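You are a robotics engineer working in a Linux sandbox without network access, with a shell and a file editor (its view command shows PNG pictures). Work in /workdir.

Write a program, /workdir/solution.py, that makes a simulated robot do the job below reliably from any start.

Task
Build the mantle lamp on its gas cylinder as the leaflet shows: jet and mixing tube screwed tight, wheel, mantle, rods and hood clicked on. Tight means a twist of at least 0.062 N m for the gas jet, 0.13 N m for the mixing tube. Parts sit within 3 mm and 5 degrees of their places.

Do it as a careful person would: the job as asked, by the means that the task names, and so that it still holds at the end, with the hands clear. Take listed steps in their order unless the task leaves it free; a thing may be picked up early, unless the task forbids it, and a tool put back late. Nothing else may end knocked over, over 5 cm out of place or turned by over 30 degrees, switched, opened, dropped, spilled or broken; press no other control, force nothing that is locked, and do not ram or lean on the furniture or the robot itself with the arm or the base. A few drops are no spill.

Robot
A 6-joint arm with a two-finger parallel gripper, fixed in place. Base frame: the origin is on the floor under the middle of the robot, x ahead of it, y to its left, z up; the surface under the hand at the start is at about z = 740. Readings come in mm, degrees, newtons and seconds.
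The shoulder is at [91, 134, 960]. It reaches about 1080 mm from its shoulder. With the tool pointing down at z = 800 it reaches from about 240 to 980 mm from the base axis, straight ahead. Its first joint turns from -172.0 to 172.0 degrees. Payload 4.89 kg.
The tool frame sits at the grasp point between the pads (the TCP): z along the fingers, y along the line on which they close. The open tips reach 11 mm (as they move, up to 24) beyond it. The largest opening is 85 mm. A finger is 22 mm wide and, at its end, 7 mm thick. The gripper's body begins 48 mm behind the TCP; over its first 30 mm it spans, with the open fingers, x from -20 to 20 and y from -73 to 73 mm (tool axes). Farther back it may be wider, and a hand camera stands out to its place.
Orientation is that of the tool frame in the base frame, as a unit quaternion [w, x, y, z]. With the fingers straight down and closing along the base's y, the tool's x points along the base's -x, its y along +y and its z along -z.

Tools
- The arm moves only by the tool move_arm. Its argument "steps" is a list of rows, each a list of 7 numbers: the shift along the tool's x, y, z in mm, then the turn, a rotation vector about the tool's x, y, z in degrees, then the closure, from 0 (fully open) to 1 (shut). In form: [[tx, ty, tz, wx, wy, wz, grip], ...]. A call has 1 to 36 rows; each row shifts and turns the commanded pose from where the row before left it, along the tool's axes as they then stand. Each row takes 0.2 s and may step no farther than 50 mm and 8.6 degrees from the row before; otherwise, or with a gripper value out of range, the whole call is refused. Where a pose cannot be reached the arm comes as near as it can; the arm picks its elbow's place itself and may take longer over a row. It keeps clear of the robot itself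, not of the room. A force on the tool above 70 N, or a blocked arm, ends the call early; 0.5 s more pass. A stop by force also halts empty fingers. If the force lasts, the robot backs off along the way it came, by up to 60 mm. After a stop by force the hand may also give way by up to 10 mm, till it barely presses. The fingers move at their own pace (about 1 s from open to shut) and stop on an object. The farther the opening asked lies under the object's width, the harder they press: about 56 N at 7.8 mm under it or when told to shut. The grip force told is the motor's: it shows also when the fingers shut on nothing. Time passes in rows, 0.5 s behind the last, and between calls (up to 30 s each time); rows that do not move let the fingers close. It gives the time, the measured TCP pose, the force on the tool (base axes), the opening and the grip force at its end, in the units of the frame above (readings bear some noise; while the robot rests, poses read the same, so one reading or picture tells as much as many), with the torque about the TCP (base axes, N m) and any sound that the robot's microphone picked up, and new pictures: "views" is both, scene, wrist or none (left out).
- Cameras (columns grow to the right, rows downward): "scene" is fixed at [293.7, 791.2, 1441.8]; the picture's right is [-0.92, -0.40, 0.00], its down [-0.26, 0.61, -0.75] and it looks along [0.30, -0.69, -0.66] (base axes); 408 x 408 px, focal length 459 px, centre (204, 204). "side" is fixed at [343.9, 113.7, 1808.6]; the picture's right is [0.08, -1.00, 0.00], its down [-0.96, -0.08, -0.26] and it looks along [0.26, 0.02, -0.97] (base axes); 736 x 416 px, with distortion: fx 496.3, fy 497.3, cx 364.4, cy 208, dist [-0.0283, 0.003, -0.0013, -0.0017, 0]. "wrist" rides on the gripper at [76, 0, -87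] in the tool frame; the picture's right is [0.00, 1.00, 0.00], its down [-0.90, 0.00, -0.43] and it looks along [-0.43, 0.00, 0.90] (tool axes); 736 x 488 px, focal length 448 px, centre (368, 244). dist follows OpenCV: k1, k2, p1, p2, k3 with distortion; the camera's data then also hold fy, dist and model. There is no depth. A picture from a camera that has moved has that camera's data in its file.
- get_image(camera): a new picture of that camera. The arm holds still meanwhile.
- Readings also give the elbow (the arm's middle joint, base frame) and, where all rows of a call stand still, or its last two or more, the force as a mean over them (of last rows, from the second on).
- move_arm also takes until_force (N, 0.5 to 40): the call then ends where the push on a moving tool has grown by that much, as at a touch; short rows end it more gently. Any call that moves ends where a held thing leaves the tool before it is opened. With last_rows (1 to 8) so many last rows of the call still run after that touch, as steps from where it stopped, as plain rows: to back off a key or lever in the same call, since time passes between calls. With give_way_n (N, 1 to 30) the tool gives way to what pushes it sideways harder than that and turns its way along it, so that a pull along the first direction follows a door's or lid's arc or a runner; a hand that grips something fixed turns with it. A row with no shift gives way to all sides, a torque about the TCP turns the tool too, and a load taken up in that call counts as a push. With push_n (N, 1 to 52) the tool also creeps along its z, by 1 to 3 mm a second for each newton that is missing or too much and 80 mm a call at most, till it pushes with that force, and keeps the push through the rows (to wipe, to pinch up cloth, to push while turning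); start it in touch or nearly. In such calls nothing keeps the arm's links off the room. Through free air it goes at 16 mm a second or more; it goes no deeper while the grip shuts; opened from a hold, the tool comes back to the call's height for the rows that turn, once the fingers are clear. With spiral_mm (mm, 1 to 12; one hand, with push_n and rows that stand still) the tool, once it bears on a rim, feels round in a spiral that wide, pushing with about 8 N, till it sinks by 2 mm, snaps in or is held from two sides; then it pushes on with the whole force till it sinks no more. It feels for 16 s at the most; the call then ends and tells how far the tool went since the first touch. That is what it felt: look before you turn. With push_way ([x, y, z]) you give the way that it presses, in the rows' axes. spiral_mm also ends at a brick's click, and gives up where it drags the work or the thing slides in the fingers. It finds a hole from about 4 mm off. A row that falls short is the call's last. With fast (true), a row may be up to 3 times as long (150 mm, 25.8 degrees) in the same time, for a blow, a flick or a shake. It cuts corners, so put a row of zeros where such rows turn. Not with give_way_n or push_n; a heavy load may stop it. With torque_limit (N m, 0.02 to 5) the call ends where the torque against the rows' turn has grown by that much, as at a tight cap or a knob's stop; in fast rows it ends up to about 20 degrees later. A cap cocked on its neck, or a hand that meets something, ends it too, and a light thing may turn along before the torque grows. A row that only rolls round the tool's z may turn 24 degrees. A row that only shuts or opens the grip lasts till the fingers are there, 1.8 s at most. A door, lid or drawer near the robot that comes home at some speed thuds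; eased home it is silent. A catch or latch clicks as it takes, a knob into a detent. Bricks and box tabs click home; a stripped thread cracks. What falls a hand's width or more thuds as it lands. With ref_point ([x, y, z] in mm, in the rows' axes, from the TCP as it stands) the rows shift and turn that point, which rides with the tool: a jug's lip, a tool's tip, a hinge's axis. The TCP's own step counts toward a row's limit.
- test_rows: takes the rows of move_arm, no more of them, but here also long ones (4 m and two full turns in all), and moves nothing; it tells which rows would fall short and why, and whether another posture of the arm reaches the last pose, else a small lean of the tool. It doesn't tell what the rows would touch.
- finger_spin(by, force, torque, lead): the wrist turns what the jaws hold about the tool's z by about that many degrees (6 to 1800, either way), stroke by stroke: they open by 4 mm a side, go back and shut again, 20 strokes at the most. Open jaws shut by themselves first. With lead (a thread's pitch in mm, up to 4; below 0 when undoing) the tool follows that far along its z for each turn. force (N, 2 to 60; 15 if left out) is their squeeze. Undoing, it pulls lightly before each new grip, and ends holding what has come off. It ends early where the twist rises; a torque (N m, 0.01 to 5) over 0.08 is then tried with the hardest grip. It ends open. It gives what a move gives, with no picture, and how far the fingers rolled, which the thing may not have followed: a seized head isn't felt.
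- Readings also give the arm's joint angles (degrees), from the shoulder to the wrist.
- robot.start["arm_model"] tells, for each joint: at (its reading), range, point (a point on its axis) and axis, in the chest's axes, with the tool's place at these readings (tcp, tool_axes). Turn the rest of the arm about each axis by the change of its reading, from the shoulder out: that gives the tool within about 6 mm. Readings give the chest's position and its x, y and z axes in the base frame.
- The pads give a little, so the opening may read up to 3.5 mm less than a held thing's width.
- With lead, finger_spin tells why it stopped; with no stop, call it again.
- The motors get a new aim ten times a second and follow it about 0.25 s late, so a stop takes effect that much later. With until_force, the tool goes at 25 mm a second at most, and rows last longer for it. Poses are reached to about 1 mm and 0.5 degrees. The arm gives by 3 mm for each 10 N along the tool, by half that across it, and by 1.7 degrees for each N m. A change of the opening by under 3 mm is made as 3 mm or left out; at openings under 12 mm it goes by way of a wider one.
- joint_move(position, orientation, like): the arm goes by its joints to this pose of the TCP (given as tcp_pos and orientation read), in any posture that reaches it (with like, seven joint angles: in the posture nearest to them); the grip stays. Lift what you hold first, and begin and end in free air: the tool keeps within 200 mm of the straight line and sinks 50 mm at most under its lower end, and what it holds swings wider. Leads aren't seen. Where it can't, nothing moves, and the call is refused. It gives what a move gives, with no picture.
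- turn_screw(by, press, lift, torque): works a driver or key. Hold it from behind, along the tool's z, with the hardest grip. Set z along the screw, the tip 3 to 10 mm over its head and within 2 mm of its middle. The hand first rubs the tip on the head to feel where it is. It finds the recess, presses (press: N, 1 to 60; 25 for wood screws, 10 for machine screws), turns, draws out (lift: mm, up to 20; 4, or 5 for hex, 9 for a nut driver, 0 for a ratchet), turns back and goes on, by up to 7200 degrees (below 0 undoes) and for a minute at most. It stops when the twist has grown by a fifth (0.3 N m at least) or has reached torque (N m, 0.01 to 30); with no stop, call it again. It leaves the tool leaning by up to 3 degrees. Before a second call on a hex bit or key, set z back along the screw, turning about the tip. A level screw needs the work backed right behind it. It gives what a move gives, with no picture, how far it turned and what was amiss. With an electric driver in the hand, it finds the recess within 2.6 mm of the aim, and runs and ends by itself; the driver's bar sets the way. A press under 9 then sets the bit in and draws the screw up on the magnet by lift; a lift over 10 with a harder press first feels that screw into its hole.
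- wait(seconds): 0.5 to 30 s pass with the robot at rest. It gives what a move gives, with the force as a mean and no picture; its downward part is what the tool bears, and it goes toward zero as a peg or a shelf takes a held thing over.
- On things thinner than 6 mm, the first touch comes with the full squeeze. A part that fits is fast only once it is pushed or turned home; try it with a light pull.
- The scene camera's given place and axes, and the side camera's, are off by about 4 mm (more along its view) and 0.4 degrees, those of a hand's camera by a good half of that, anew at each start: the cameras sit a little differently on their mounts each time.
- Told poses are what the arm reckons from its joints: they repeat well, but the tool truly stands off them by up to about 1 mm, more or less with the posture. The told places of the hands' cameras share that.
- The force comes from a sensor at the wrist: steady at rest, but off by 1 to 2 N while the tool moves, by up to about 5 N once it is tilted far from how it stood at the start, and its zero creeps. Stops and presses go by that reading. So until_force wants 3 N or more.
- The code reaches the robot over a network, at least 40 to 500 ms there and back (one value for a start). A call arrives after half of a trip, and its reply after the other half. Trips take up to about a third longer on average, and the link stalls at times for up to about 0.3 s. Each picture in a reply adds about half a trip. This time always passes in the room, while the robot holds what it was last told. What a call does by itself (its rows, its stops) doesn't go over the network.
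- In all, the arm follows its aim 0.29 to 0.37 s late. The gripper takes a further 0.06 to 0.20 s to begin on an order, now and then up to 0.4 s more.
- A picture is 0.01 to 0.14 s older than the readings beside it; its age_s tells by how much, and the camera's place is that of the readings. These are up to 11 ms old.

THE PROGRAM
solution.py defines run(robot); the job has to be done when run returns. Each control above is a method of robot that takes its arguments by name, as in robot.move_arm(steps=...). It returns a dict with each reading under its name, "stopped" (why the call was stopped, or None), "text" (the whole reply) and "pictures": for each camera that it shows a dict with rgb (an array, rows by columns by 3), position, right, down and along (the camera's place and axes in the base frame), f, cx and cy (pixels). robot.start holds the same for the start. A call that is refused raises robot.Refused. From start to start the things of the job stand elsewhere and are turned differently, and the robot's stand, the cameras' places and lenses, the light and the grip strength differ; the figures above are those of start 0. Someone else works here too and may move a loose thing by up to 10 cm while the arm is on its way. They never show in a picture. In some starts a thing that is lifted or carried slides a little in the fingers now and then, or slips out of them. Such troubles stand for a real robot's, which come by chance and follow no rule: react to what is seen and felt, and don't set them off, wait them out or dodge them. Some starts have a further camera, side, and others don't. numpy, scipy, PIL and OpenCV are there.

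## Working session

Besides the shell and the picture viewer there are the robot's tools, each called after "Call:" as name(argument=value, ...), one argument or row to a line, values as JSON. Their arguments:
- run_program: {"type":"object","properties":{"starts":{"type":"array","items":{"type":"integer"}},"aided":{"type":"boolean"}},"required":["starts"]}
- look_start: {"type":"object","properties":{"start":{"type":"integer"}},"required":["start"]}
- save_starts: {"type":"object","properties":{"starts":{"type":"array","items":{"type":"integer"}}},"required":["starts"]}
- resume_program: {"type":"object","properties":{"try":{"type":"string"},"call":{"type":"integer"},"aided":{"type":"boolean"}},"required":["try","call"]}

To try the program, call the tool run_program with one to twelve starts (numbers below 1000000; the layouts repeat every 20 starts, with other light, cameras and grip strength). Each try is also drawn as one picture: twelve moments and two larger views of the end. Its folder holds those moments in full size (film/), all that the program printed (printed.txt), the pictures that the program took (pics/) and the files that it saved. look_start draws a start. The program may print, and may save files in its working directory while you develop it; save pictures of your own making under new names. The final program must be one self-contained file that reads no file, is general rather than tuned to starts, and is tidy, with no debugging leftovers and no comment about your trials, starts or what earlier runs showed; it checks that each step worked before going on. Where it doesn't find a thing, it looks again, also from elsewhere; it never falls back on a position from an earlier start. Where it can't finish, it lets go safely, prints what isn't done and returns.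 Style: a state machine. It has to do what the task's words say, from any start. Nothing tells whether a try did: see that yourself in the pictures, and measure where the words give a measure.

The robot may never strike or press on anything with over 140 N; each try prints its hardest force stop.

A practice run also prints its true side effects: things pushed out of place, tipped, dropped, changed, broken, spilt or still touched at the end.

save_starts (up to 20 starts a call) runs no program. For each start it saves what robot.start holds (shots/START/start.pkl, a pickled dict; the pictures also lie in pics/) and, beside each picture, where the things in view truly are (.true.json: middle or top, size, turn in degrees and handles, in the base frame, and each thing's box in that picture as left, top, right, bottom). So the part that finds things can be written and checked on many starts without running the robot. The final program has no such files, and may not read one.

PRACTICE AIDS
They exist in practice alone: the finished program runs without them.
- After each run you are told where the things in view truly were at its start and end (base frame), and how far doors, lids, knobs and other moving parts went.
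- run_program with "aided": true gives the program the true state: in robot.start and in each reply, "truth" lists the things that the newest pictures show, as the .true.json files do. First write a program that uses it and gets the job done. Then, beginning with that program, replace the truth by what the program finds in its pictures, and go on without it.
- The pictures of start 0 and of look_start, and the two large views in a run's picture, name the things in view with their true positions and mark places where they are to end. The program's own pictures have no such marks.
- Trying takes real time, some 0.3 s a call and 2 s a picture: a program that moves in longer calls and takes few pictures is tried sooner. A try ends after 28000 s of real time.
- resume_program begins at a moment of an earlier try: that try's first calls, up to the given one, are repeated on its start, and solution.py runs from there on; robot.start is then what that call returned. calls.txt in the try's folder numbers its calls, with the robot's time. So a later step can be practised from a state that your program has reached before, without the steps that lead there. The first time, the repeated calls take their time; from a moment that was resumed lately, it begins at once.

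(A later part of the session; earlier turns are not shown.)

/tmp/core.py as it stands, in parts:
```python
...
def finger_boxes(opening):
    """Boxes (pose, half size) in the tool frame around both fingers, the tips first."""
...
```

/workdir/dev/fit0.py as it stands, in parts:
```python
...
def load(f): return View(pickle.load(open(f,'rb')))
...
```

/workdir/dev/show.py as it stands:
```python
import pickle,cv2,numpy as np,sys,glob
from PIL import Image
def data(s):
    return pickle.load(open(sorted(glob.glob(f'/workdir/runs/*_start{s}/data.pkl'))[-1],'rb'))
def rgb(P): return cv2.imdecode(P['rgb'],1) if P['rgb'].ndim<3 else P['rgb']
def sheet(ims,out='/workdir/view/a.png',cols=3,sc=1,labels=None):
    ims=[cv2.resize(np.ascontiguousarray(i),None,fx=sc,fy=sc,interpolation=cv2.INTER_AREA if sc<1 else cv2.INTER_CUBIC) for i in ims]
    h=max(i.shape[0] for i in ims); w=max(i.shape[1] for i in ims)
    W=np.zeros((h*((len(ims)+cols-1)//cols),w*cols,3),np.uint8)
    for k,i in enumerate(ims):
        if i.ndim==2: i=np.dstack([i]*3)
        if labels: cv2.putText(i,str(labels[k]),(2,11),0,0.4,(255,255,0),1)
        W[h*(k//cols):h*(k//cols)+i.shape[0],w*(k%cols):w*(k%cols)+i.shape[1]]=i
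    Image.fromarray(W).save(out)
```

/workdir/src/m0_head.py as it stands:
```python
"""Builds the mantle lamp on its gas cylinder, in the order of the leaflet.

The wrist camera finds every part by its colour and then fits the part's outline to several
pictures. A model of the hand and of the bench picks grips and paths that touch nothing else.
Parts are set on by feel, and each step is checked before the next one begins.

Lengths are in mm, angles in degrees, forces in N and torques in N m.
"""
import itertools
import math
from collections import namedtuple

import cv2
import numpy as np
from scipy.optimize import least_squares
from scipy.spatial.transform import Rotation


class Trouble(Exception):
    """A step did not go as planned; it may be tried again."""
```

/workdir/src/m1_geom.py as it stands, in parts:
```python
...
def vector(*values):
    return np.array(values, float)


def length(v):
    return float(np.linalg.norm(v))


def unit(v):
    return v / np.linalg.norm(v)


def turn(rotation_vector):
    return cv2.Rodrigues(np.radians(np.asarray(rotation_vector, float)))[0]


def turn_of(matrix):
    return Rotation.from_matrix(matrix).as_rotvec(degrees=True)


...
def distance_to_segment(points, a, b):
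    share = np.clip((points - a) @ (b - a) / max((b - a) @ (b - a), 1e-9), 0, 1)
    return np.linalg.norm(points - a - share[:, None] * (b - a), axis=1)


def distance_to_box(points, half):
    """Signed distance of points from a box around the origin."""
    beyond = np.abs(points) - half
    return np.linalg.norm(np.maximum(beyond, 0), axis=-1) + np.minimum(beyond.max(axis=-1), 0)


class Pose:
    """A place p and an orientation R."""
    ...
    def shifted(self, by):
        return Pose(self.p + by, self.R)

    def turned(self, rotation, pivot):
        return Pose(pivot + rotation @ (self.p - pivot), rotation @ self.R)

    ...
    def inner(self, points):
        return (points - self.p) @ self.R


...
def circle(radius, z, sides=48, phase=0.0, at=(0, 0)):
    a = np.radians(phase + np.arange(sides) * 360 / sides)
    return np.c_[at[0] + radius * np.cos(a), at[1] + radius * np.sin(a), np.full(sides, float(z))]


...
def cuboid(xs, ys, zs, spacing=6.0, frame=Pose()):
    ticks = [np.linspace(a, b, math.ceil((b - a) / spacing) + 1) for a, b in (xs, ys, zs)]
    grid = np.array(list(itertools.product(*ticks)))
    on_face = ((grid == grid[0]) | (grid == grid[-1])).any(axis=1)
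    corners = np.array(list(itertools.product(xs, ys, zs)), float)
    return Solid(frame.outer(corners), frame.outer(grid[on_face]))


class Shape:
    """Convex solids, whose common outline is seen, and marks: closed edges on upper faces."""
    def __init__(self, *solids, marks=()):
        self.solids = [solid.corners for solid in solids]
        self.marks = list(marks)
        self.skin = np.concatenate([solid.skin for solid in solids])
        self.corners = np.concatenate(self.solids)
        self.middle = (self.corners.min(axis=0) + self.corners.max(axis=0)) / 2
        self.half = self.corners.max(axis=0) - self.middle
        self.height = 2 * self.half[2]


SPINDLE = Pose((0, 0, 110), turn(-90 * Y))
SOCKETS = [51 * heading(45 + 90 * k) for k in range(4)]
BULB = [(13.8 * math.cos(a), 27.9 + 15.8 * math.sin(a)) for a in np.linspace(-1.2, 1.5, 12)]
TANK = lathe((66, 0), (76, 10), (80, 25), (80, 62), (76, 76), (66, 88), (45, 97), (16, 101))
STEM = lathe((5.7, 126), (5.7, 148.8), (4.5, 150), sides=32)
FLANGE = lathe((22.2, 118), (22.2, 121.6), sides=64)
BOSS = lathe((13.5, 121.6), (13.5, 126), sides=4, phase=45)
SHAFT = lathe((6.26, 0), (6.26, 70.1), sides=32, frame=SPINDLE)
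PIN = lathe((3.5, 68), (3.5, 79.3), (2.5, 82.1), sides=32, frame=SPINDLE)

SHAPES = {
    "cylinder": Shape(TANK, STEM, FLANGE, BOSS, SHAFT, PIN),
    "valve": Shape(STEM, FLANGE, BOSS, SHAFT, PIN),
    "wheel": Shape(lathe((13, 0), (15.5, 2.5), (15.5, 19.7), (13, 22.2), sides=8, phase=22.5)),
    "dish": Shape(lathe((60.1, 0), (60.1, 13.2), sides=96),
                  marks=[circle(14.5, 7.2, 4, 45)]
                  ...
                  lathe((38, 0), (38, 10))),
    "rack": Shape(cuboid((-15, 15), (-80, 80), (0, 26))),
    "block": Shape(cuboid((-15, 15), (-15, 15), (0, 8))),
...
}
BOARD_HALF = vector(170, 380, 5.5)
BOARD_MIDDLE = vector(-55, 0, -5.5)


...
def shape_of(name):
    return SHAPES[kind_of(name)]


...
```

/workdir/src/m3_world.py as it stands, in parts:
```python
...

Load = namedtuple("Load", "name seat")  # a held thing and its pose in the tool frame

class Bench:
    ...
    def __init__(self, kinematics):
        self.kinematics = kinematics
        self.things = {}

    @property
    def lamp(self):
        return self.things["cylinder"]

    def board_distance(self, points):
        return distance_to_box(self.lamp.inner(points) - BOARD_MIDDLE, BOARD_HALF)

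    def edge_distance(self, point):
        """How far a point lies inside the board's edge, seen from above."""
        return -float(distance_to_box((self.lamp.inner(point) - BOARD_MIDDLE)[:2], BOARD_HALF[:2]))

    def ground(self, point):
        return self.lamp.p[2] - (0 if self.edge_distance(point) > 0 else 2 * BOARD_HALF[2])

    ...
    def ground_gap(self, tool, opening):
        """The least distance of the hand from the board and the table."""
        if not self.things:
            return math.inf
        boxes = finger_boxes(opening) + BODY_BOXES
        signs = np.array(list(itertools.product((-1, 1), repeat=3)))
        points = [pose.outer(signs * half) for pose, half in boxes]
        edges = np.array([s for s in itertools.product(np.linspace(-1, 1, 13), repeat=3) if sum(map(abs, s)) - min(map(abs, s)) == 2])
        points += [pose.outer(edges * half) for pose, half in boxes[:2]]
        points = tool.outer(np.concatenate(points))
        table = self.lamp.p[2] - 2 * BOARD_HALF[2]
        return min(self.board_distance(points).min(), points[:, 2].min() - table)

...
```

View /workdir/view/a.png

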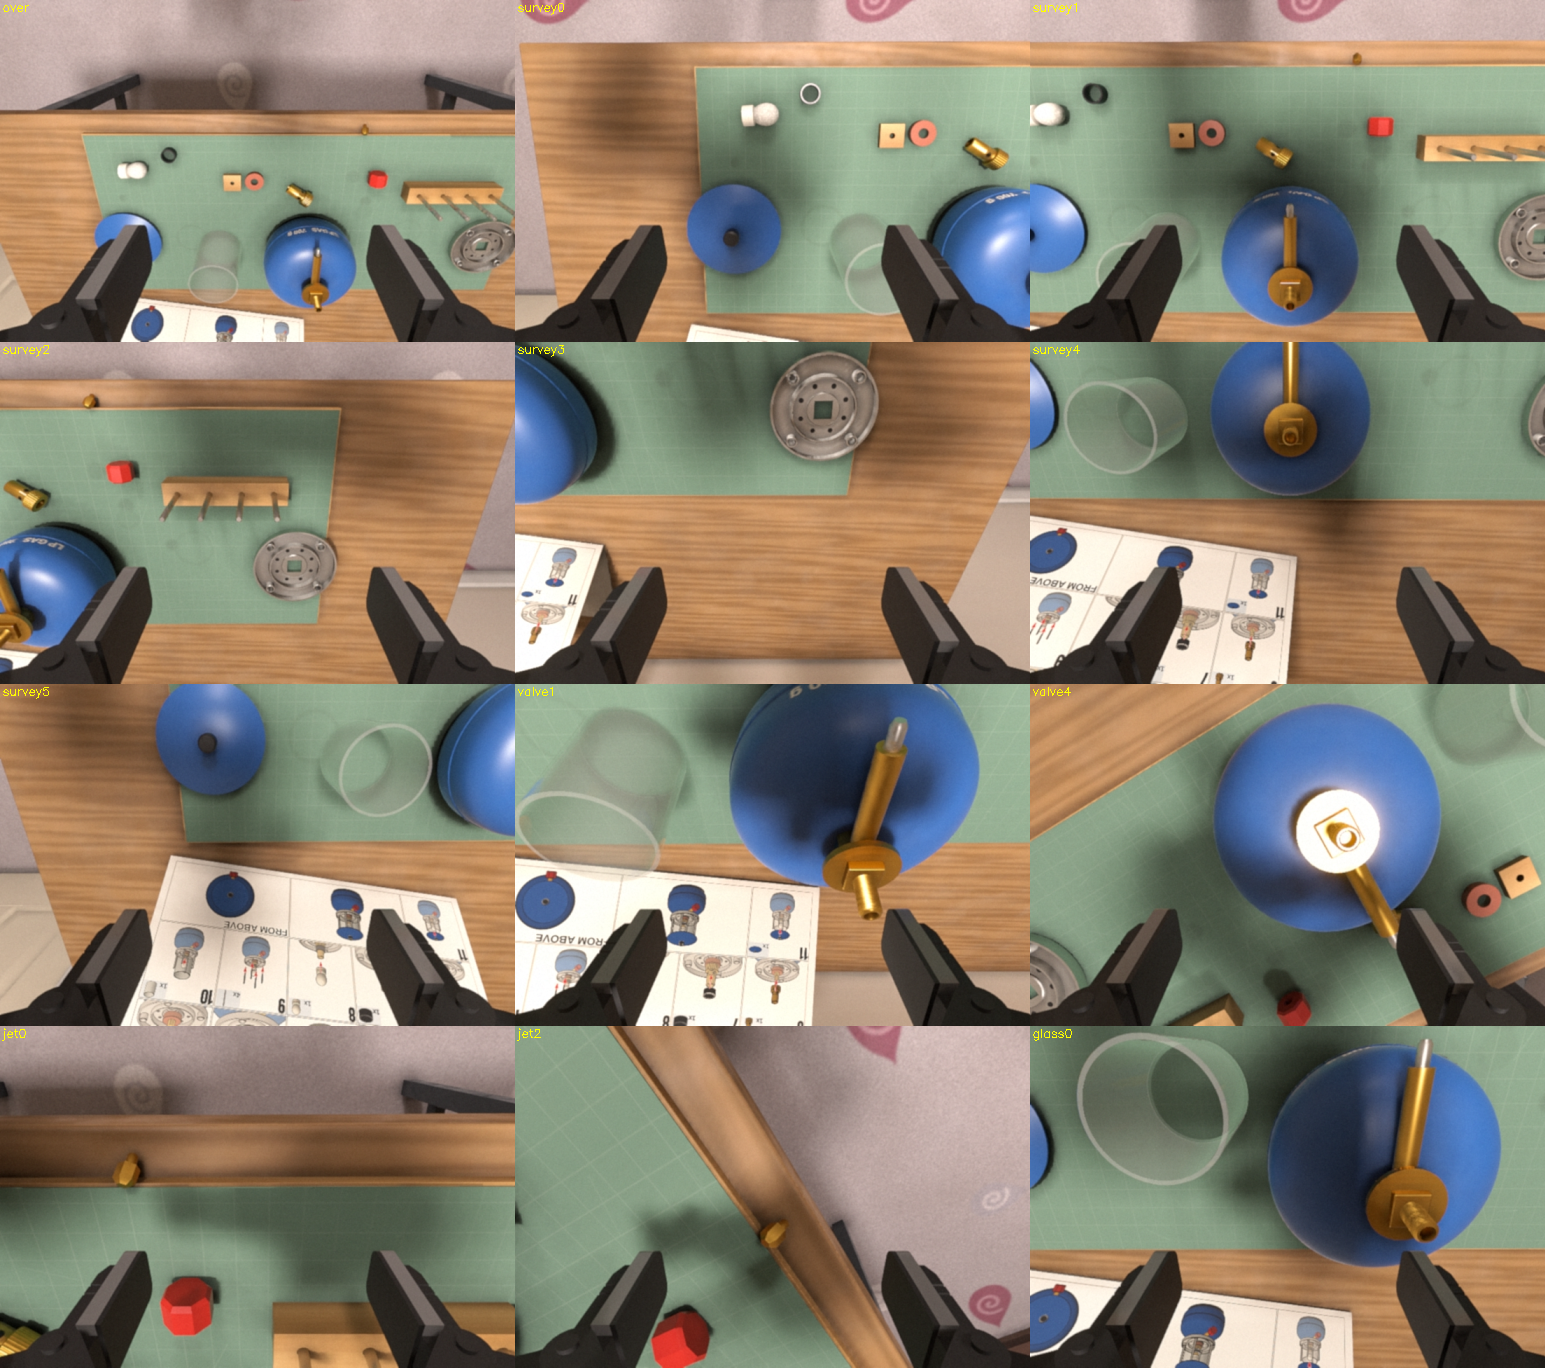

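```bash
cd /workdir/dev; python - <<'EOF'
s=open('show.py').read()
s=s.replace("    return pickle.load(open(sorted(glob.glob(f'/workdir/runs/*_start{s}/data.pkl'))[-1],'rb'))",
"""    d=pickle.load(open(sorted(glob.glob(f'/workdir/runs/*_start{s}/data.pkl'))[-1],'rb'))
    L=np.array(d['L'] if 'L' in d else d['truth']['gas cylinder']['centre'],float); d['L']=np.array([round(L[0],-1),round(L[1],-1),751.]); return d""")
open('show.py','w').write(s)
EOF
python col.py
```

```text
0 [117. 144. 127.] 99.0 189.0 0.014 | 1 [104. 124. 109.] 102.0 138.0 0.004 | 2 [112. 134. 112.] 92.0 163.0 0.015 | 3 [107. 130. 114.] 106.0 148.0 0.005 | 4 [118. 146. 129.] 121.0 170.0 0.004 | 5 [126. 150. 129.] 134.0 167.0 0.004 | 6 [135. 157. 132.] 133.0 174.0 0.005 | 7 [120. 144. 129.] 112.0 157.0 0.006 | 8 [133. 155. 130.] 136.0 182.0 0.003 | 9 [125. 144. 120.] 116.0 155.0 0.004 | 10 [129. 157. 141.] 113.0 177.0 0.007 | 11 [111. 135. 120.] 122.0 148.0 0.002 | 12 [112. 129. 109.] 99.0 151.0 0.008 | 13 [128. 156. 142.] 119.0 175.0 0.007 | 14 [130. 153. 134.] 121.0 167.0 0.006 | 15 [129. 151. 127.] 116.0 166.0 0.004 | 16 [140. 162. 143.] 132.0 185.0 0.006 | 17 [125. 155. 136.] 133.0 170.0 0.004 | 18 [131. 160. 145.] 122.0 168.0 0.004 | 19 [105. 129. 114.] 104.0 145.0 0.005 | 
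 mat [-0.    0.01  0.02] [-0.03  0.01  0.02] [-0.45  0.11  0.2 ]
 wood [0.4  0.44 0.49] [-0.21 -0.15 -0.07] [-0.53 -0.07  0.11]
 jet [0.34 0.5  0.61] [-1.03 -0.78 -0.36] [-0.8  -0.32  0.14]
 tube [0.28 0.46 0.54] [-0.91 -0.64 -0.24] [-0.95 -0.42  0.21]
 mantle [0.18 0.23 0.26] [0.06 0.09 0.13] [-0.1   0.34  0.5 ]
 sleeve [-0.    0.12  0.31] [-0.07  0.03  0.13] [-1.69 -0.86 -0.08]
 ring [0.58 0.68 0.81] [-0.17 -0.04  0.02] [-0.74 -0.25 -0.01]
 dish [0.22 0.24 0.29] [0.07 0.1  0.13] [-0.28 -0.    0.57]
 hood [-0.3  -0.22 -0.07] [0.52 0.61 0.64] [-0.8  -0.57 -0.07]
 wheel [1.02 1.34 1.55] [-0.07  0.01  0.1 ] [-1.2  -0.9  -0.43]
 rack [0.44 0.47 0.49] [-0.34 -0.27 -0.16] [-0.27  0.03  0.14]
 glass [-0.    0.07  0.13] [-0.    0.04  0.08] [-0.14  0.07  0.19]
```

View /workdir/view/a.png

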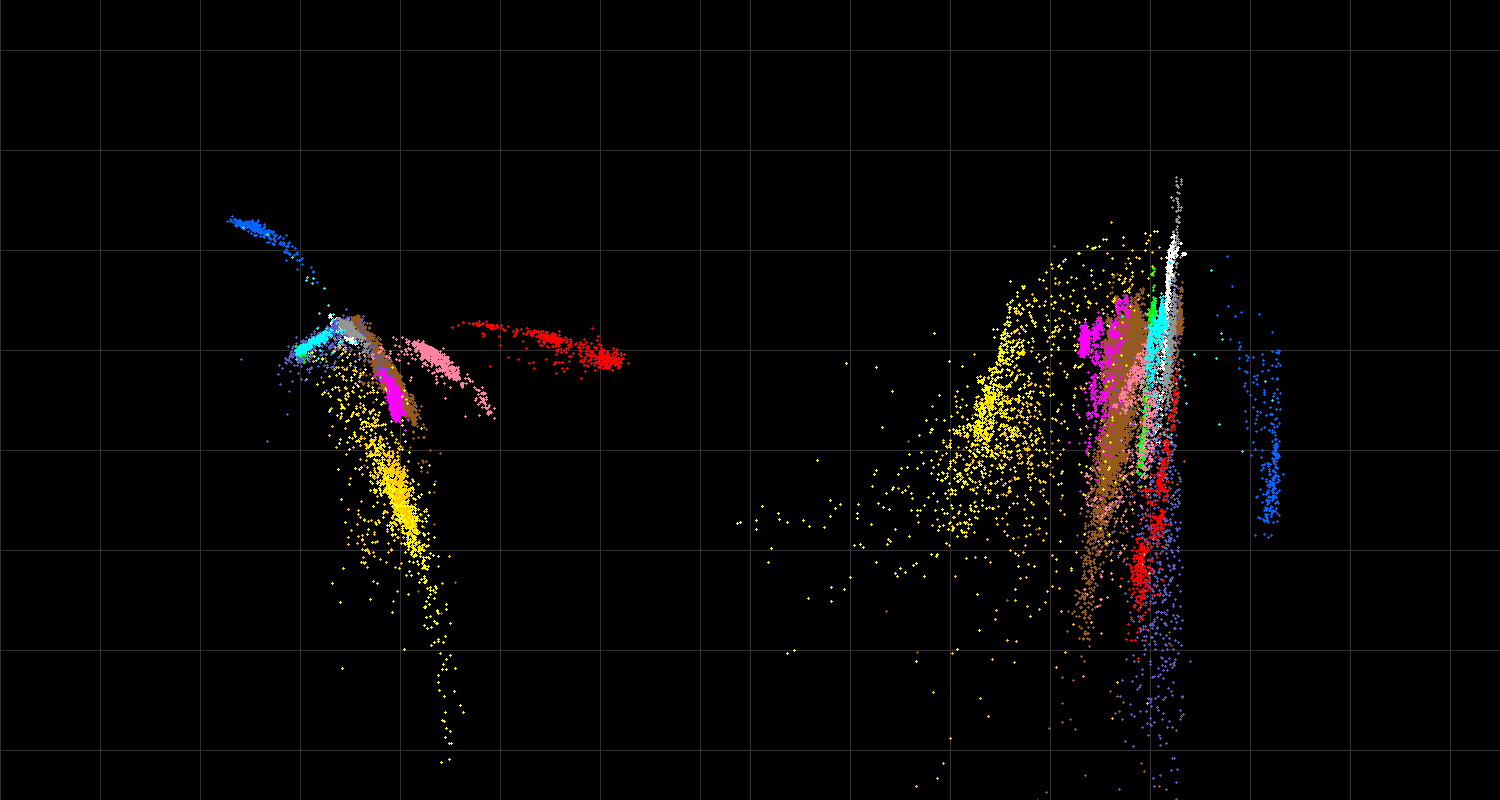

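```bash
cd /workdir/src
python - <<'EOF'
s=open('m0_head.py').read()
s=s.replace("from scipy.optimize import least_squares\n","from scipy.spatial import ConvexHull\n").replace("from collections import namedtuple\n","from collections import namedtuple\nfrom functools import cached_property\n")
open('m0_head.py','w').write(s)
s=open('m1_geom.py').read()
s=s.replace("""        self.height = 2 * self.half[2]
""","""        self.height = 2 * self.half[2]

    @cached_property
    def faces(self):
        return [np.unique(ConvexHull(solid).equations.round(5), axis=0) for solid in self.solids]

    def hides(self, eye, points):
        \"\"\"Which of the points lie behind the shape, seen from the eye (all in the shape's frame).\"\"\"
        hidden = np.zeros(len(points), bool)
        for faces in self.faces:
            outside = faces[:, :3] @ eye + faces[:, 3] + 0.35
            rate = (points - eye) @ faces[:, :3].T
            share = -outside / np.where(np.abs(rate) < 1e-9, 1e-9, rate)
            enter = np.where(rate < 0, share, 0).max(axis=1)
            leave = np.where(rate >= 0, share, 1).min(axis=1)
            hidden |= enter < leave
        return hidden
""")
s=s.replace("""BOARD_HALF = vector(170, 380, 5.5)
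BOARD_MIDDLE = vector(-55, 0, -5.5)
""","")
s=s.replace("""    "rack": Shape(""","""    "board": Shape(cuboid((-170, 170), (-380, 380), (-11, 0), 400)),
    "rack": Shape(""")
open('m1_geom.py','w').write(s)
s=open('m3_world.py').read()
s=s.replace("""        self.things = {}

""","""        self.things = {}
        self.board = None

""")
s=s.replace("distance_to_box(self.lamp.inner(points) - BOARD_MIDDLE, BOARD_HALF)","distance_to_box(self.board.inner(points) - BOARD.middle, BOARD.half)")
s=s.replace("distance_to_box((self.lamp.inner(point) - BOARD_MIDDLE)[:2], BOARD_HALF[:2])","distance_to_box(self.board.inner(point)[:2], BOARD.half[:2])")
s=s.replace("self.lamp.p[2] - (0 if self.edge_distance(point) > 0 else 2 * BOARD_HALF[2])","self.board.p[2] - (0 if self.edge_distance(point) > 0 else BOARD.height)")
s=s.replace("        if not self.things:\n            return math.inf","        if not self.board:\n            return math.inf").replace("self.lamp.p[2] - 2 * BOARD_HALF[2]","self.board.p[2] - BOARD.height")
s=s.replace('Load = namedtuple','BOARD = SHAPES["board"]\n\nLoad = namedtuple')
open('m3_world.py','w').write(s)
EOF
cat > m4_vision.py <<'EOF'
# ---------------------------------------------------------------------------------------------
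# Seeing: colours, spotting things, fitting their outlines
# ---------------------------------------------------------------------------------------------

GREY_FROM_MAT = (0.22, 0.10)  # log(red / green) and log(blue / green) of grey, beside the green mat


def ramp(x, low, high):
    return np.clip((x - low) / (high - low), 0, 1)


def band(x, a, b, c, d):
    return np.minimum(ramp(x, a, b), ramp(x, d, c))


COLOURS = {
    "green": lambda c: band(c.hue, -195, -180, -135, -120) * ramp(c.vivid, 0.1, 0.16),
    "blue": lambda c: band(c.hue, -270, -255, -210, -195) * ramp(c.vivid, 0.06, 0.2),
    "red": lambda c: band(c.hue, -22, -15, 8, 20) * ramp(c.vivid, 0.55, 0.8),
    "salmon": lambda c: band(c.hue, -41, -33, -9, 0) * band(c.vivid, 0.15, 0.28, 0.75, 0.95),
    "wood": lambda c: band(c.hue, -75, -66, -38, -30) * ramp(c.vivid, 0.1, 0.2),
    "brass": lambda c: band(c.hue, -135, -115, -68, -59) * ramp(c.vivid, 0.28, 0.48),
    "grey": lambda c: ramp(c.vivid, 0.19, 0.12) * ramp(c.light, -1.1, -0.7),
    "white": lambda c: ramp(c.vivid, 0.19, 0.12) * ramp(c.relief, -0.25, 0.05) * ramp(c.light, -0.7, -0.3),
    "black": lambda c: ramp(c.relief, -0.2, -0.65) * ramp(c.vivid, 0.5, 0.35),
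    "clear": lambda c: ramp(c.haze, 0.0, 0.25),
}

Look = namedtuple("Look", "colour level inside outside least")
LOOKS = {
    "cylinder": Look("blue", 60, (40, 70), (100, 115), 0.45),
    "hood": Look("blue", 12, (20, 52), (76, 86), 0.45),
    "dish": Look("grey", 8, (18, 55), (70, 78), 0.45),
    "wheel": Look("red", 16, (0, 11), (26, 34), 0.45),
    "ring": Look("salmon", 8, (8, 13), (22, 28), 0.4),
    "tube": Look("brass", 14, (0, 11), (34, 42), 0.45),
    "jet": Look("brass", 2, (0, 5), (15, 22), 0.25),
    "mantle": Look("white", 12, (0, 12), (32, 40), 0.45),
    "sleeve": Look("black", 6, (0, 12), (20, 27), 0.3),
    "glass": Look("clear", 96, (39.5, 41.5), (45, 49), 0.06),
    "block": Look("wood", 8, (5, 13), (25, 30), 0.45),
}


class Picture:
    """A wrist picture, with the tool's pose and the opening at that moment."""

    def __init__(self, data, tool, opening, mount, mat_colour=None):
        self.axes = np.c_[data["right"], data["down"], data["along"]]
        self.focal = float(data["f"])
        self.centre = vector(data["cx"], data["cy"]) - 0.5
        self.tool, self.opening, self.mount = tool, opening, mount
        self.rgb = cv2.GaussianBlur(np.asarray(data["rgb"], np.float32), (0, 0), 0.6)
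        self.size = self.rgb.shape[1::-1]
        coarse = np.log(cv2.resize(self.rgb, None, fx=0.25, fy=0.25, interpolation=cv2.INTER_AREA) + 4)
        mat = (coarse[..., 1] - coarse[..., ::2].max(axis=2) > 0.06) & (coarse[..., 1] > 4)
        self.mat_colour = np.median(coarse[mat], axis=0) if mat.mean() > 0.02 else mat_colour

    @property
    def eye(self):
        return Pose(self.tool.p, self.axes) @ self.mount

    def pixels(self, points):
        local = self.eye.inner(points)
        return local[..., :2] / np.maximum(local[..., 2:], 5) * self.focal + self.centre

    def ray(self, pixel):
        return self.eye.R @ unit(np.r_[(pixel - self.centre) / self.focal, 1])

    def point_at(self, pixel, height):
        ray = self.ray(pixel)
        return self.eye.p + ray * (height - self.eye.p[2]) / ray[2]

    def paint(self, canvas, solids, value, corner=(0, 0)):
        """Fills the outlines of convex solids."""
        for solid in solids:
            hull = cv2.convexHull(np.clip(self.pixels(solid) - corner, -9000, 9000).astype(np.float32))
            cv2.fillConvexPoly(canvas, np.round(hull * 8).astype(np.int32), value, shift=3)
        return canvas

    @cached_property
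    def free(self):
        """1 where neither the fingers nor the picture's border are."""
        signs = np.array(list(itertools.product((-1, 1), repeat=3)))
        fingers = [(self.tool @ pose).outer(signs * (half + 0.7)) for pose, half in finger_boxes(self.opening)]
        mask = np.zeros(self.size[::-1], np.uint8)
        mask[3:-3, 3:-3] = 1
        return self.paint(mask, fingers, 0)

    def is_free(self, pixels):
        column, row = np.clip(np.round(pixels).astype(int), 0, np.array(self.size) - 1).T
        return self.free[row, column] > 0

    @cached_property
    def tones(self):
        """Hue, vividness and lightness beside the mat's, and the last two beside the surroundings."""
        if self.mat_colour is None:
            raise Trouble("the mat is not in view")
        red, green, blue = cv2.split(np.log(self.rgb + 4) - self.mat_colour.astype(np.float32))
        u, v = (cv2.GaussianBlur(x - green - grey, (0, 0), 0.7) for x, grey in zip((red, blue), GREY_FROM_MAT))
        light, vivid = (red + green + blue) / 3, np.hypot(u, v)

        def above_surroundings(x, width):
            small = cv2.resize(np.clip(x * 60 + 128, 0, 255).astype(np.uint8), None, fx=0.5, fy=0.5)
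            return x - (cv2.resize(cv2.medianBlur(small, width), self.size).astype(np.float32) - 128) / 60

        return Tones((np.degrees(np.arctan2(v, u)) + 270) % 360 - 270, vivid, light,
                     above_surroundings(light, 61), ramp(vivid, 0.3, 0.0) + 0.5 * above_surroundings(light, 7))

    def colour(self, name):
        return COLOURS[name](self.tones).astype(np.float32)

    def from_above(self, image, corner, cells, cell):
        """The image laid onto the level plane that begins at the corner, as rows along y."""
        local = np.c_[self.eye.R[0] * cell, self.eye.R[1] * cell, self.eye.inner(corner)]
        lens = np.array([[self.focal, 0, self.centre[0]], [0, self.focal, self.centre[1]], [0, 0, 1]])
        return cv2.warpPerspective(image, lens @ local, cells, flags=cv2.INTER_LINEAR | cv2.WARP_INVERSE_MAP)


Tones = namedtuple("Tones", "hue vivid light relief haze")


def annulus(radii, cell):
    count = math.ceil(radii[1] / cell)
    radius = np.hypot(*np.mgrid[-count:count + 1, -count:count + 1]) * cell
    weights = band(radius, radii[0] - cell, radii[0], radii[1], radii[1] + cell).astype(np.float32)
    return weights / weights.sum()


def spot(picture, kind, level, around, reach, known=()):
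    """Where a thing of that kind shows best within reach of a point: (score, point).

    The score tells how much more of its colour lies inside its outline than just outside.
    The known things, as (name, pose) pairs, are left out of the picture.
    """
    look = LOOKS[kind]
    cell = 2.5 if look.inside[1] > 50 else 1.25
    margin = np.asarray(reach, float) * (1, 1) + look.outside[1]
    corner, cells = np.r_[around[:2] - margin, level + look.level], tuple(int(n) for n in 2 * margin / cell)
    free = picture.free.astype(np.float32)
    for name, pose in known:
        picture.paint(free, [pose.outer(solid + 2 * np.sign(solid - solid.mean(axis=0))) for solid in shape_of(name).solids], 0)
    seen = picture.from_above(free, corner, cells, cell)
    colour = picture.from_above(picture.colour(look.colour) * free, corner, cells, cell)
    (inner, inner_seen), (outer, outer_seen) = (
        [cv2.filter2D(image, -1, annulus(radii, cell), borderType=cv2.BORDER_CONSTANT) for image in (colour, seen)]
        for radii in (look.inside, look.outside))
    score = (inner / np.maximum(inner_seen, 0.1) - outer / np.maximum(outer_seen, 0.1))
    score *= ramp(inner_seen, 0.4, 0.9) * ramp(outer_seen, 0.25, 0.6)
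    border = int(look.outside[1] / cell)
    score = cv2.GaussianBlur(score, (0, 0), 1)[border:-border, border:-border]
    row, column = np.unravel_index(score.argmax(), score.shape)
    return float(score.max()), corner + cell * vector(column + border, row + border, 0)


def outline(picture, shape, pose, screens=()):
    """The visible points of a shape's outline and marks, and their normals in the picture."""
    eye = picture.eye.p
    points, normals, own = [], [], []
    for index, loop in enumerate(shape.solids + shape.marks):
        loop = pose.outer(loop)
        pixels = picture.pixels(loop).astype(np.float32)
        order = cv2.convexHull(pixels, returnPoints=False)[:, 0]
        loop, pixels = loop[order], pixels[order]
        sides = np.roll(pixels, -1, axis=0) - pixels
        sizes = np.maximum(np.linalg.norm(sides, axis=1), 1e-6)
        ends = np.cumsum(sizes)
        along = np.arange(0.5, ends[-1], max(2.0, ends[-1] / 220))
        side = np.searchsorted(ends, along)
        share = 1 - (ends[side] - along) / sizes[side]
        points.append(loop[side] + share[:, None] * (np.roll(loop, -1, axis=0) - loop)[side])
        normals.append(np.c_[sides[side, 1], -sides[side, 0]] / sizes[side, None])
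        own.append(np.full(len(side), index < len(shape.solids)))
    points, normals, own = map(np.concatenate, (points, normals, own))
    visible = picture.is_free(picture.pixels(points))
    if len(shape.solids) > 1:
        visible[visible & own] = ~shape.hides(pose.inner(eye), pose.inner(points[visible & own]))
    for other, at in screens:
        reach = length(other.half) + length(shape.half)
        if distance_to_segment(at.outer(other.middle)[None], eye, pose.outer(shape.middle))[0] < reach:
            visible[visible] = ~other.hides(at.inner(eye), at.inner(points[visible]))
    return points[visible], normals[visible]


def nearest_edges(picture, pixels, normals, reach):
    """How far along each normal the clearest near edge lies, and how strong it is."""
    steps = np.arange(-reach - 1, reach + 1.01, 0.5)
    across = np.c_[-normals[:, 1], normals[:, 0]]
    profile = 0
    for side in (-1, 0, 1):
        at = ((pixels + side * across)[:, None] + normals[:, None] * steps[:, None]).astype(np.float32)
        profile = profile + cv2.remap(picture.rgb, at[..., 0], at[..., 1], cv2.INTER_CUBIC) / 3
    change = profile[:, 2:] - profile[:, :-2]
    grey = change.mean(axis=2)
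    strength = np.sqrt(4 * ((change - grey[..., None]) ** 2).sum(axis=2) + 0.7 * grey ** 2)
    steps = steps[1:-1]
    peak = (strength[:, 1:-1] >= strength[:, :-2]) & (strength[:, 1:-1] >= strength[:, 2:])
    merit = (strength * np.exp(-0.5 * (steps / (1.2 * reach)) ** 2))[:, 1:-1] * peak
    best, rows = merit.argmax(axis=1) + 1, np.arange(len(pixels))
    before, top, after = (strength[rows, best + k] for k in (-1, 0, 1))
    return steps[best] + 0.25 * (before - after) / np.minimum(before - 2 * top + after, -1e-6), top * peak.any(axis=1)


Fit = namedtuple("Fit", "pose score spread")


def fit(pictures, shape, start, slack, screens=(), reaches=(7, 5, 3, 2, 2), calibrate=False):
    """Moves a shape until its outline lies on the edges in the pictures.

    slack tells how far it may shift along and turn about the base axes. With calibrate, the
    camera's mount is corrected too. The score is the share of the outline that found an edge,
    the spread how well the shape's place is determined.
    """
    pose, moved = start, np.zeros(12)
    stiffness = 1 / np.r_[slack, [6, 6, 6, 1, 1, 1] if calibrate else [1e-6] * 6] ** 2
    score, spread = 0.0, math.inf
    for reach in reaches:
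        pivot = pose.outer(shape.middle)
        slopes, offsets, strengths = [], [], []
        for picture in pictures:
            points, normals = outline(picture, shape, pose, screens)
            if len(points) < 5:
                continue
            offset, strength = nearest_edges(picture, picture.pixels(points), normals, reach)
            local = picture.eye.inner(points)
            pull = np.c_[normals, -(normals * local[:, :2]).sum(axis=1) / local[:, 2]] * picture.focal / local[:, 2:]
            outer = pull @ picture.eye.R.T
            slopes.append(np.c_[outer, np.radians(np.cross(points - pivot, outer)), -pull, np.radians(np.cross(pull, local))])
            offsets.append(offset)
            strengths.append(strength)
        if not slopes:
            return Fit(start, 0.0, math.inf)
        slope, offset, trust = np.concatenate(slopes), np.concatenate(offsets), ramp(np.concatenate(strengths), 2, 12)
        step = np.zeros(12)
        for scale in (reach, reach / 2, reach / 4, reach / 4):
            weights = trust / (1 + ((offset - slope @ step) / scale) ** 2)
            normal = slope.T @ (slope * weights[:, None]) + np.diag(stiffness)
            step = np.linalg.solve(normal, slope.T @ (weights * offset) - stiffness * moved)
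        moved += step
        pose = pose.turned(turn(step[3:6]), pivot).shifted(step[:3])
        score = float(np.mean(np.sqrt(trust) * ramp(np.abs(offset - slope @ step), 1.4, 0.5)))
        spread = math.sqrt(np.trace(np.linalg.inv(normal)[:3, :3]))
        if calibrate:
            mount = pictures[0].mount
            mount.p, mount.R = mount.p + mount.R @ step[6:9], mount.R @ turn(step[9:])
    return Fit(pose, score, spread)


EOF
cat > ../dev/off.py <<'EOF'
"""Offline helpers: the sources as one namespace, and recorded pictures."""
import glob,time,json,os
from show import *
exec(''.join(open(f).read() for f in sorted(glob.glob('/workdir/src/m*.py'))))
np.set_printoptions(suppress=True,linewidth=200,precision=2)
NAMES={'gas jet':'jet','mixing tube':'tube','lamp mantle':'mantle','air sleeve':'sleeve','spacer ring':'ring','lamp dish':'dish','lamp glass':'glass','lamp hood':'hood','valve wheel':'wheel'}
def qR(q): return Rotation.from_quat([*q[1:],q[0]]).as_matrix()
def load(s):
    d=data(s); P=d['start']['pictures']['wrist']; A=np.c_[P['right'],P['down'],P['along']]
    mount=Pose((P['position']-np.array(d['start']['tcp_pos']))@A); pics={}; mat=None
    for k,P in d.items():
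        if k in('start','truth','L'): continue
        pics[k]=p=Picture(dict(P,rgb=rgb(P)),Pose(P['tcp'],qR(P['ori'])),P['opening'],mount,mat); mat=p.mat_colour
        p.truth={NAMES[t['name']]:t for t in P['truth'] if t['name'] in NAMES}
    return d,pics,mount
def draw(pic,shape,pose,screens=(),size=240,pad=10,im=None):
    px=pic.pixels(pose.outer(shape.corners)); lo=np.maximum(px.min(0)-pad,0).astype(int); hi=np.minimum(px.max(0)+pad,pic.size).astype(int)
    if (hi-lo).min()<3: return np.zeros((size,size,3),np.uint8)
    sc=size/max(hi-lo); im=pic.rgb if im is None else im
    im=cv2.resize(np.clip(im[lo[1]:hi[1],lo[0]:hi[0]],0,255).astype(np.uint8),None,fx=sc,fy=sc,interpolation=cv2.INTER_CUBIC)
    for u in (pic.pixels(outline(pic,shape,pose,screens)[0])-lo+0.5)*sc-0.5: cv2.circle(im,(int(round(u[0])),int(round(u[1]))),0 if size<300 else 1,(255,0,255),-1)
    return im
EOF
cd ../dev; cat > v1.py <<'EOF'
from off import *
out={}
for s in range(20):
    d,pics,mount=load(s); t=time.time(); o=pics['over']
    sc,p=spot(o,'cylinder',751,vector(700,130,0),(350,500))
    L=Pose([p[0],p[1],751]); e0=(L.p-d['L'])[:2]
    f=fit([o,pics['valve0']],SHAPES['cylinder'],L,[30,30,30,1e-3,1e-3,10],reaches=(20,14,8,5,3)); e1=f.pose.p-d['L']; s1=f.score
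    vs=[p for k,p in pics.items() if k.startswith('valve')]; m0=mount.p.copy()
    f=fit(vs,SHAPES['valve'],f.pose,[10,10,10,1e-3,1e-3,5],reaches=(16,12,8,5,3,2,2),calibrate=True)
    print(s,round(sc,2),e0,e1,round(s1,2),'|',f.pose.p-d['L'],turn_of(f.pose.R)[2].round(2),round(f.score,2),mount.p-m0,turn_of(mount.R),round(time.time()-t,1))
    out[s]=(mount.p,mount.R,f.pose.p,f.pose.R)
    if s==6: sheet([draw(v,SHAPES['cylinder'],f.pose,size=380) for v in vs+[o]],cols=4)
pickle.dump(out,open('calib.pkl','wb'))
EOF
python v1.py
```

```text
0 0.85 [-10.   5.] [ 0.64  3.16 -4.76] 0.65 | [-0.62  1.26 -0.23] 0.09 0.76 [ 0.04 -0.84 -3.74] [-0.35 -0.31  0.06] 0.4
1 0.85 [-17.5 -10. ] [-1.23  0.86 -3.92] 0.68 | [-0.26  0.03  0.37] 0.04 0.79 [-2.2   1.91 -2.97] [-0.21  0.23 -0.1 ] 0.4
2 0.84 [-7.5 -7.5] [-0.35 -0.88  0.04] 0.66 | [0.09 0.06 0.2 ] -0.03 0.76 [1.26 0.48 0.22] [-0.17 -0.05 -0.14] 0.4
3 0.79 [ -2.5 -12.5] [ 0.8  -0.78  1.9 ] 0.64 | [-0.21 -0.03 -0.11] -0.21 0.74 [ 0.42 -1.69  1.67] [-0.16  0.04  0.03] 0.3
4 0.85 [-7.5  5. ] [-0.89  2.25 -1.14] 0.68 | [ 0.84 -0.69  0.48] -0.16 0.73 [-2.01  2.43  0.11] [-0.06 -0.15 -0.04] 0.4
5 0.85 [-7.5 -2.5] [-2.77 -2.01  2.57] 0.69 | [ 0.14  0.32 -0.43] 0.11 0.77 [1.86 1.02 4.85] [-0.21  0.1  -0.05] 0.4
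6 0.83 [0.  2.5] [2.95 2.1  2.46] 0.54 | [0.16 0.37 0.6 ] -0.04 0.73 [-0.16 -1.24 -0.34] [ 0.23 -0.26  0.1 ] 0.4
7 0.87 [10.   2.5] [-0.12  2.93  4.77] 0.7 | [0.14 0.61 0.09] 0.08 0.77 [-1.54 -1.    4.46] [ 0.06 -0.05 -0.22] 0.4
8 0.83 [-5.  0.] [-1.28  0.36  1.22] 0.69 | [-0.18 -0.41  0.58] -0.19 0.79 [-0.28  1.29  1.33] [-0.01 -0.13  0.05] 0.4
9 0.85 [-5.   2.5] [ 2.45  2.4  -0.37] 0.6 | [-0.11  0.19 -0.42] -0.08 0.76 [-1.74 -1.97 -0.61] [-0.1  -0.03  0.22] 0.3
10 0.85 [-7.5  2.5] [-1.47  0.21 -0.37] 0.64 | [-0.45 -0.28 -0.58] -0.17 0.78 [0.7  0.2  1.23] [-0.17 -0.21  0.18] 0.4
11 0.83 [-10.   0.] [ 1.93 -0.68 -3.46] 0.71 | [0.19 0.4  0.07] 0.05 0.78 [ 0.66  0.77 -4.19] [ 0.03  0.08 -0.05] 0.4
12 0.86 [2.5 7.5] [-4.25  1.55  2.27] 0.71 | [-0.14 -0.07  0.31] -0.17 0.78 [-0.9   2.68  3.55] [-0.16 -0.13  0.02] 0.4
13 0.85 [-2.5 10. ] [-1.03  2.3   4.18] 0.68 | [0.15 0.15 0.39] -0.03 0.77 [-2.99  0.55  4.07] [0.04 0.12 0.06] 0.4
14 0.86 [-2.5 -2.5] [ 1.3  -1.57  2.75] 0.68 | [ 0.07 -0.53 -0.15] -0.06 0.78 [ 0.68 -2.61  2.03] [-0.17  0.06  0.15] 0.4
15 0.84 [ -7.5 -10. ] [-0.91 -1.25  1.28] 0.66 | [-0.3   0.78  0.06] -0.06 0.76 [ 1.76 -1.49  1.61] [-0.33  0.01  0.15] 0.4
16 0.82 [-5.  -7.5] [3.14 1.19 1.17] 0.57 | [-0.34 -0.14 -0.02] -0.17 0.79 [ 0.07 -3.73 -1.56] [-0.16 -0.23  0.29] 0.4
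17 0.84 [-5. -5.] [ 0.75 -5.    1.85] 0.62 | [0.01 0.13 0.5 ] -0.04 0.75 [ 3.75 -1.4   0.78] [-0.1   0.2   0.11] 0.4
18 0.89 [10.  0.] [ 4.55 -0.32 -3.72] 0.71 | [-0.12  0.05  1.27] -0.06 0.77 [ 0.2  -0.89 -5.99] [0.04 0.01 0.07] 0.4
19 0.85 [0. 5.] [2.47 4.71 3.09] 0.65 | [0.59 1.01 0.43] 0.1 0.76 [-2.75 -1.    0.8 ] [ 0.11 -0.11  0.02] 0.4
```

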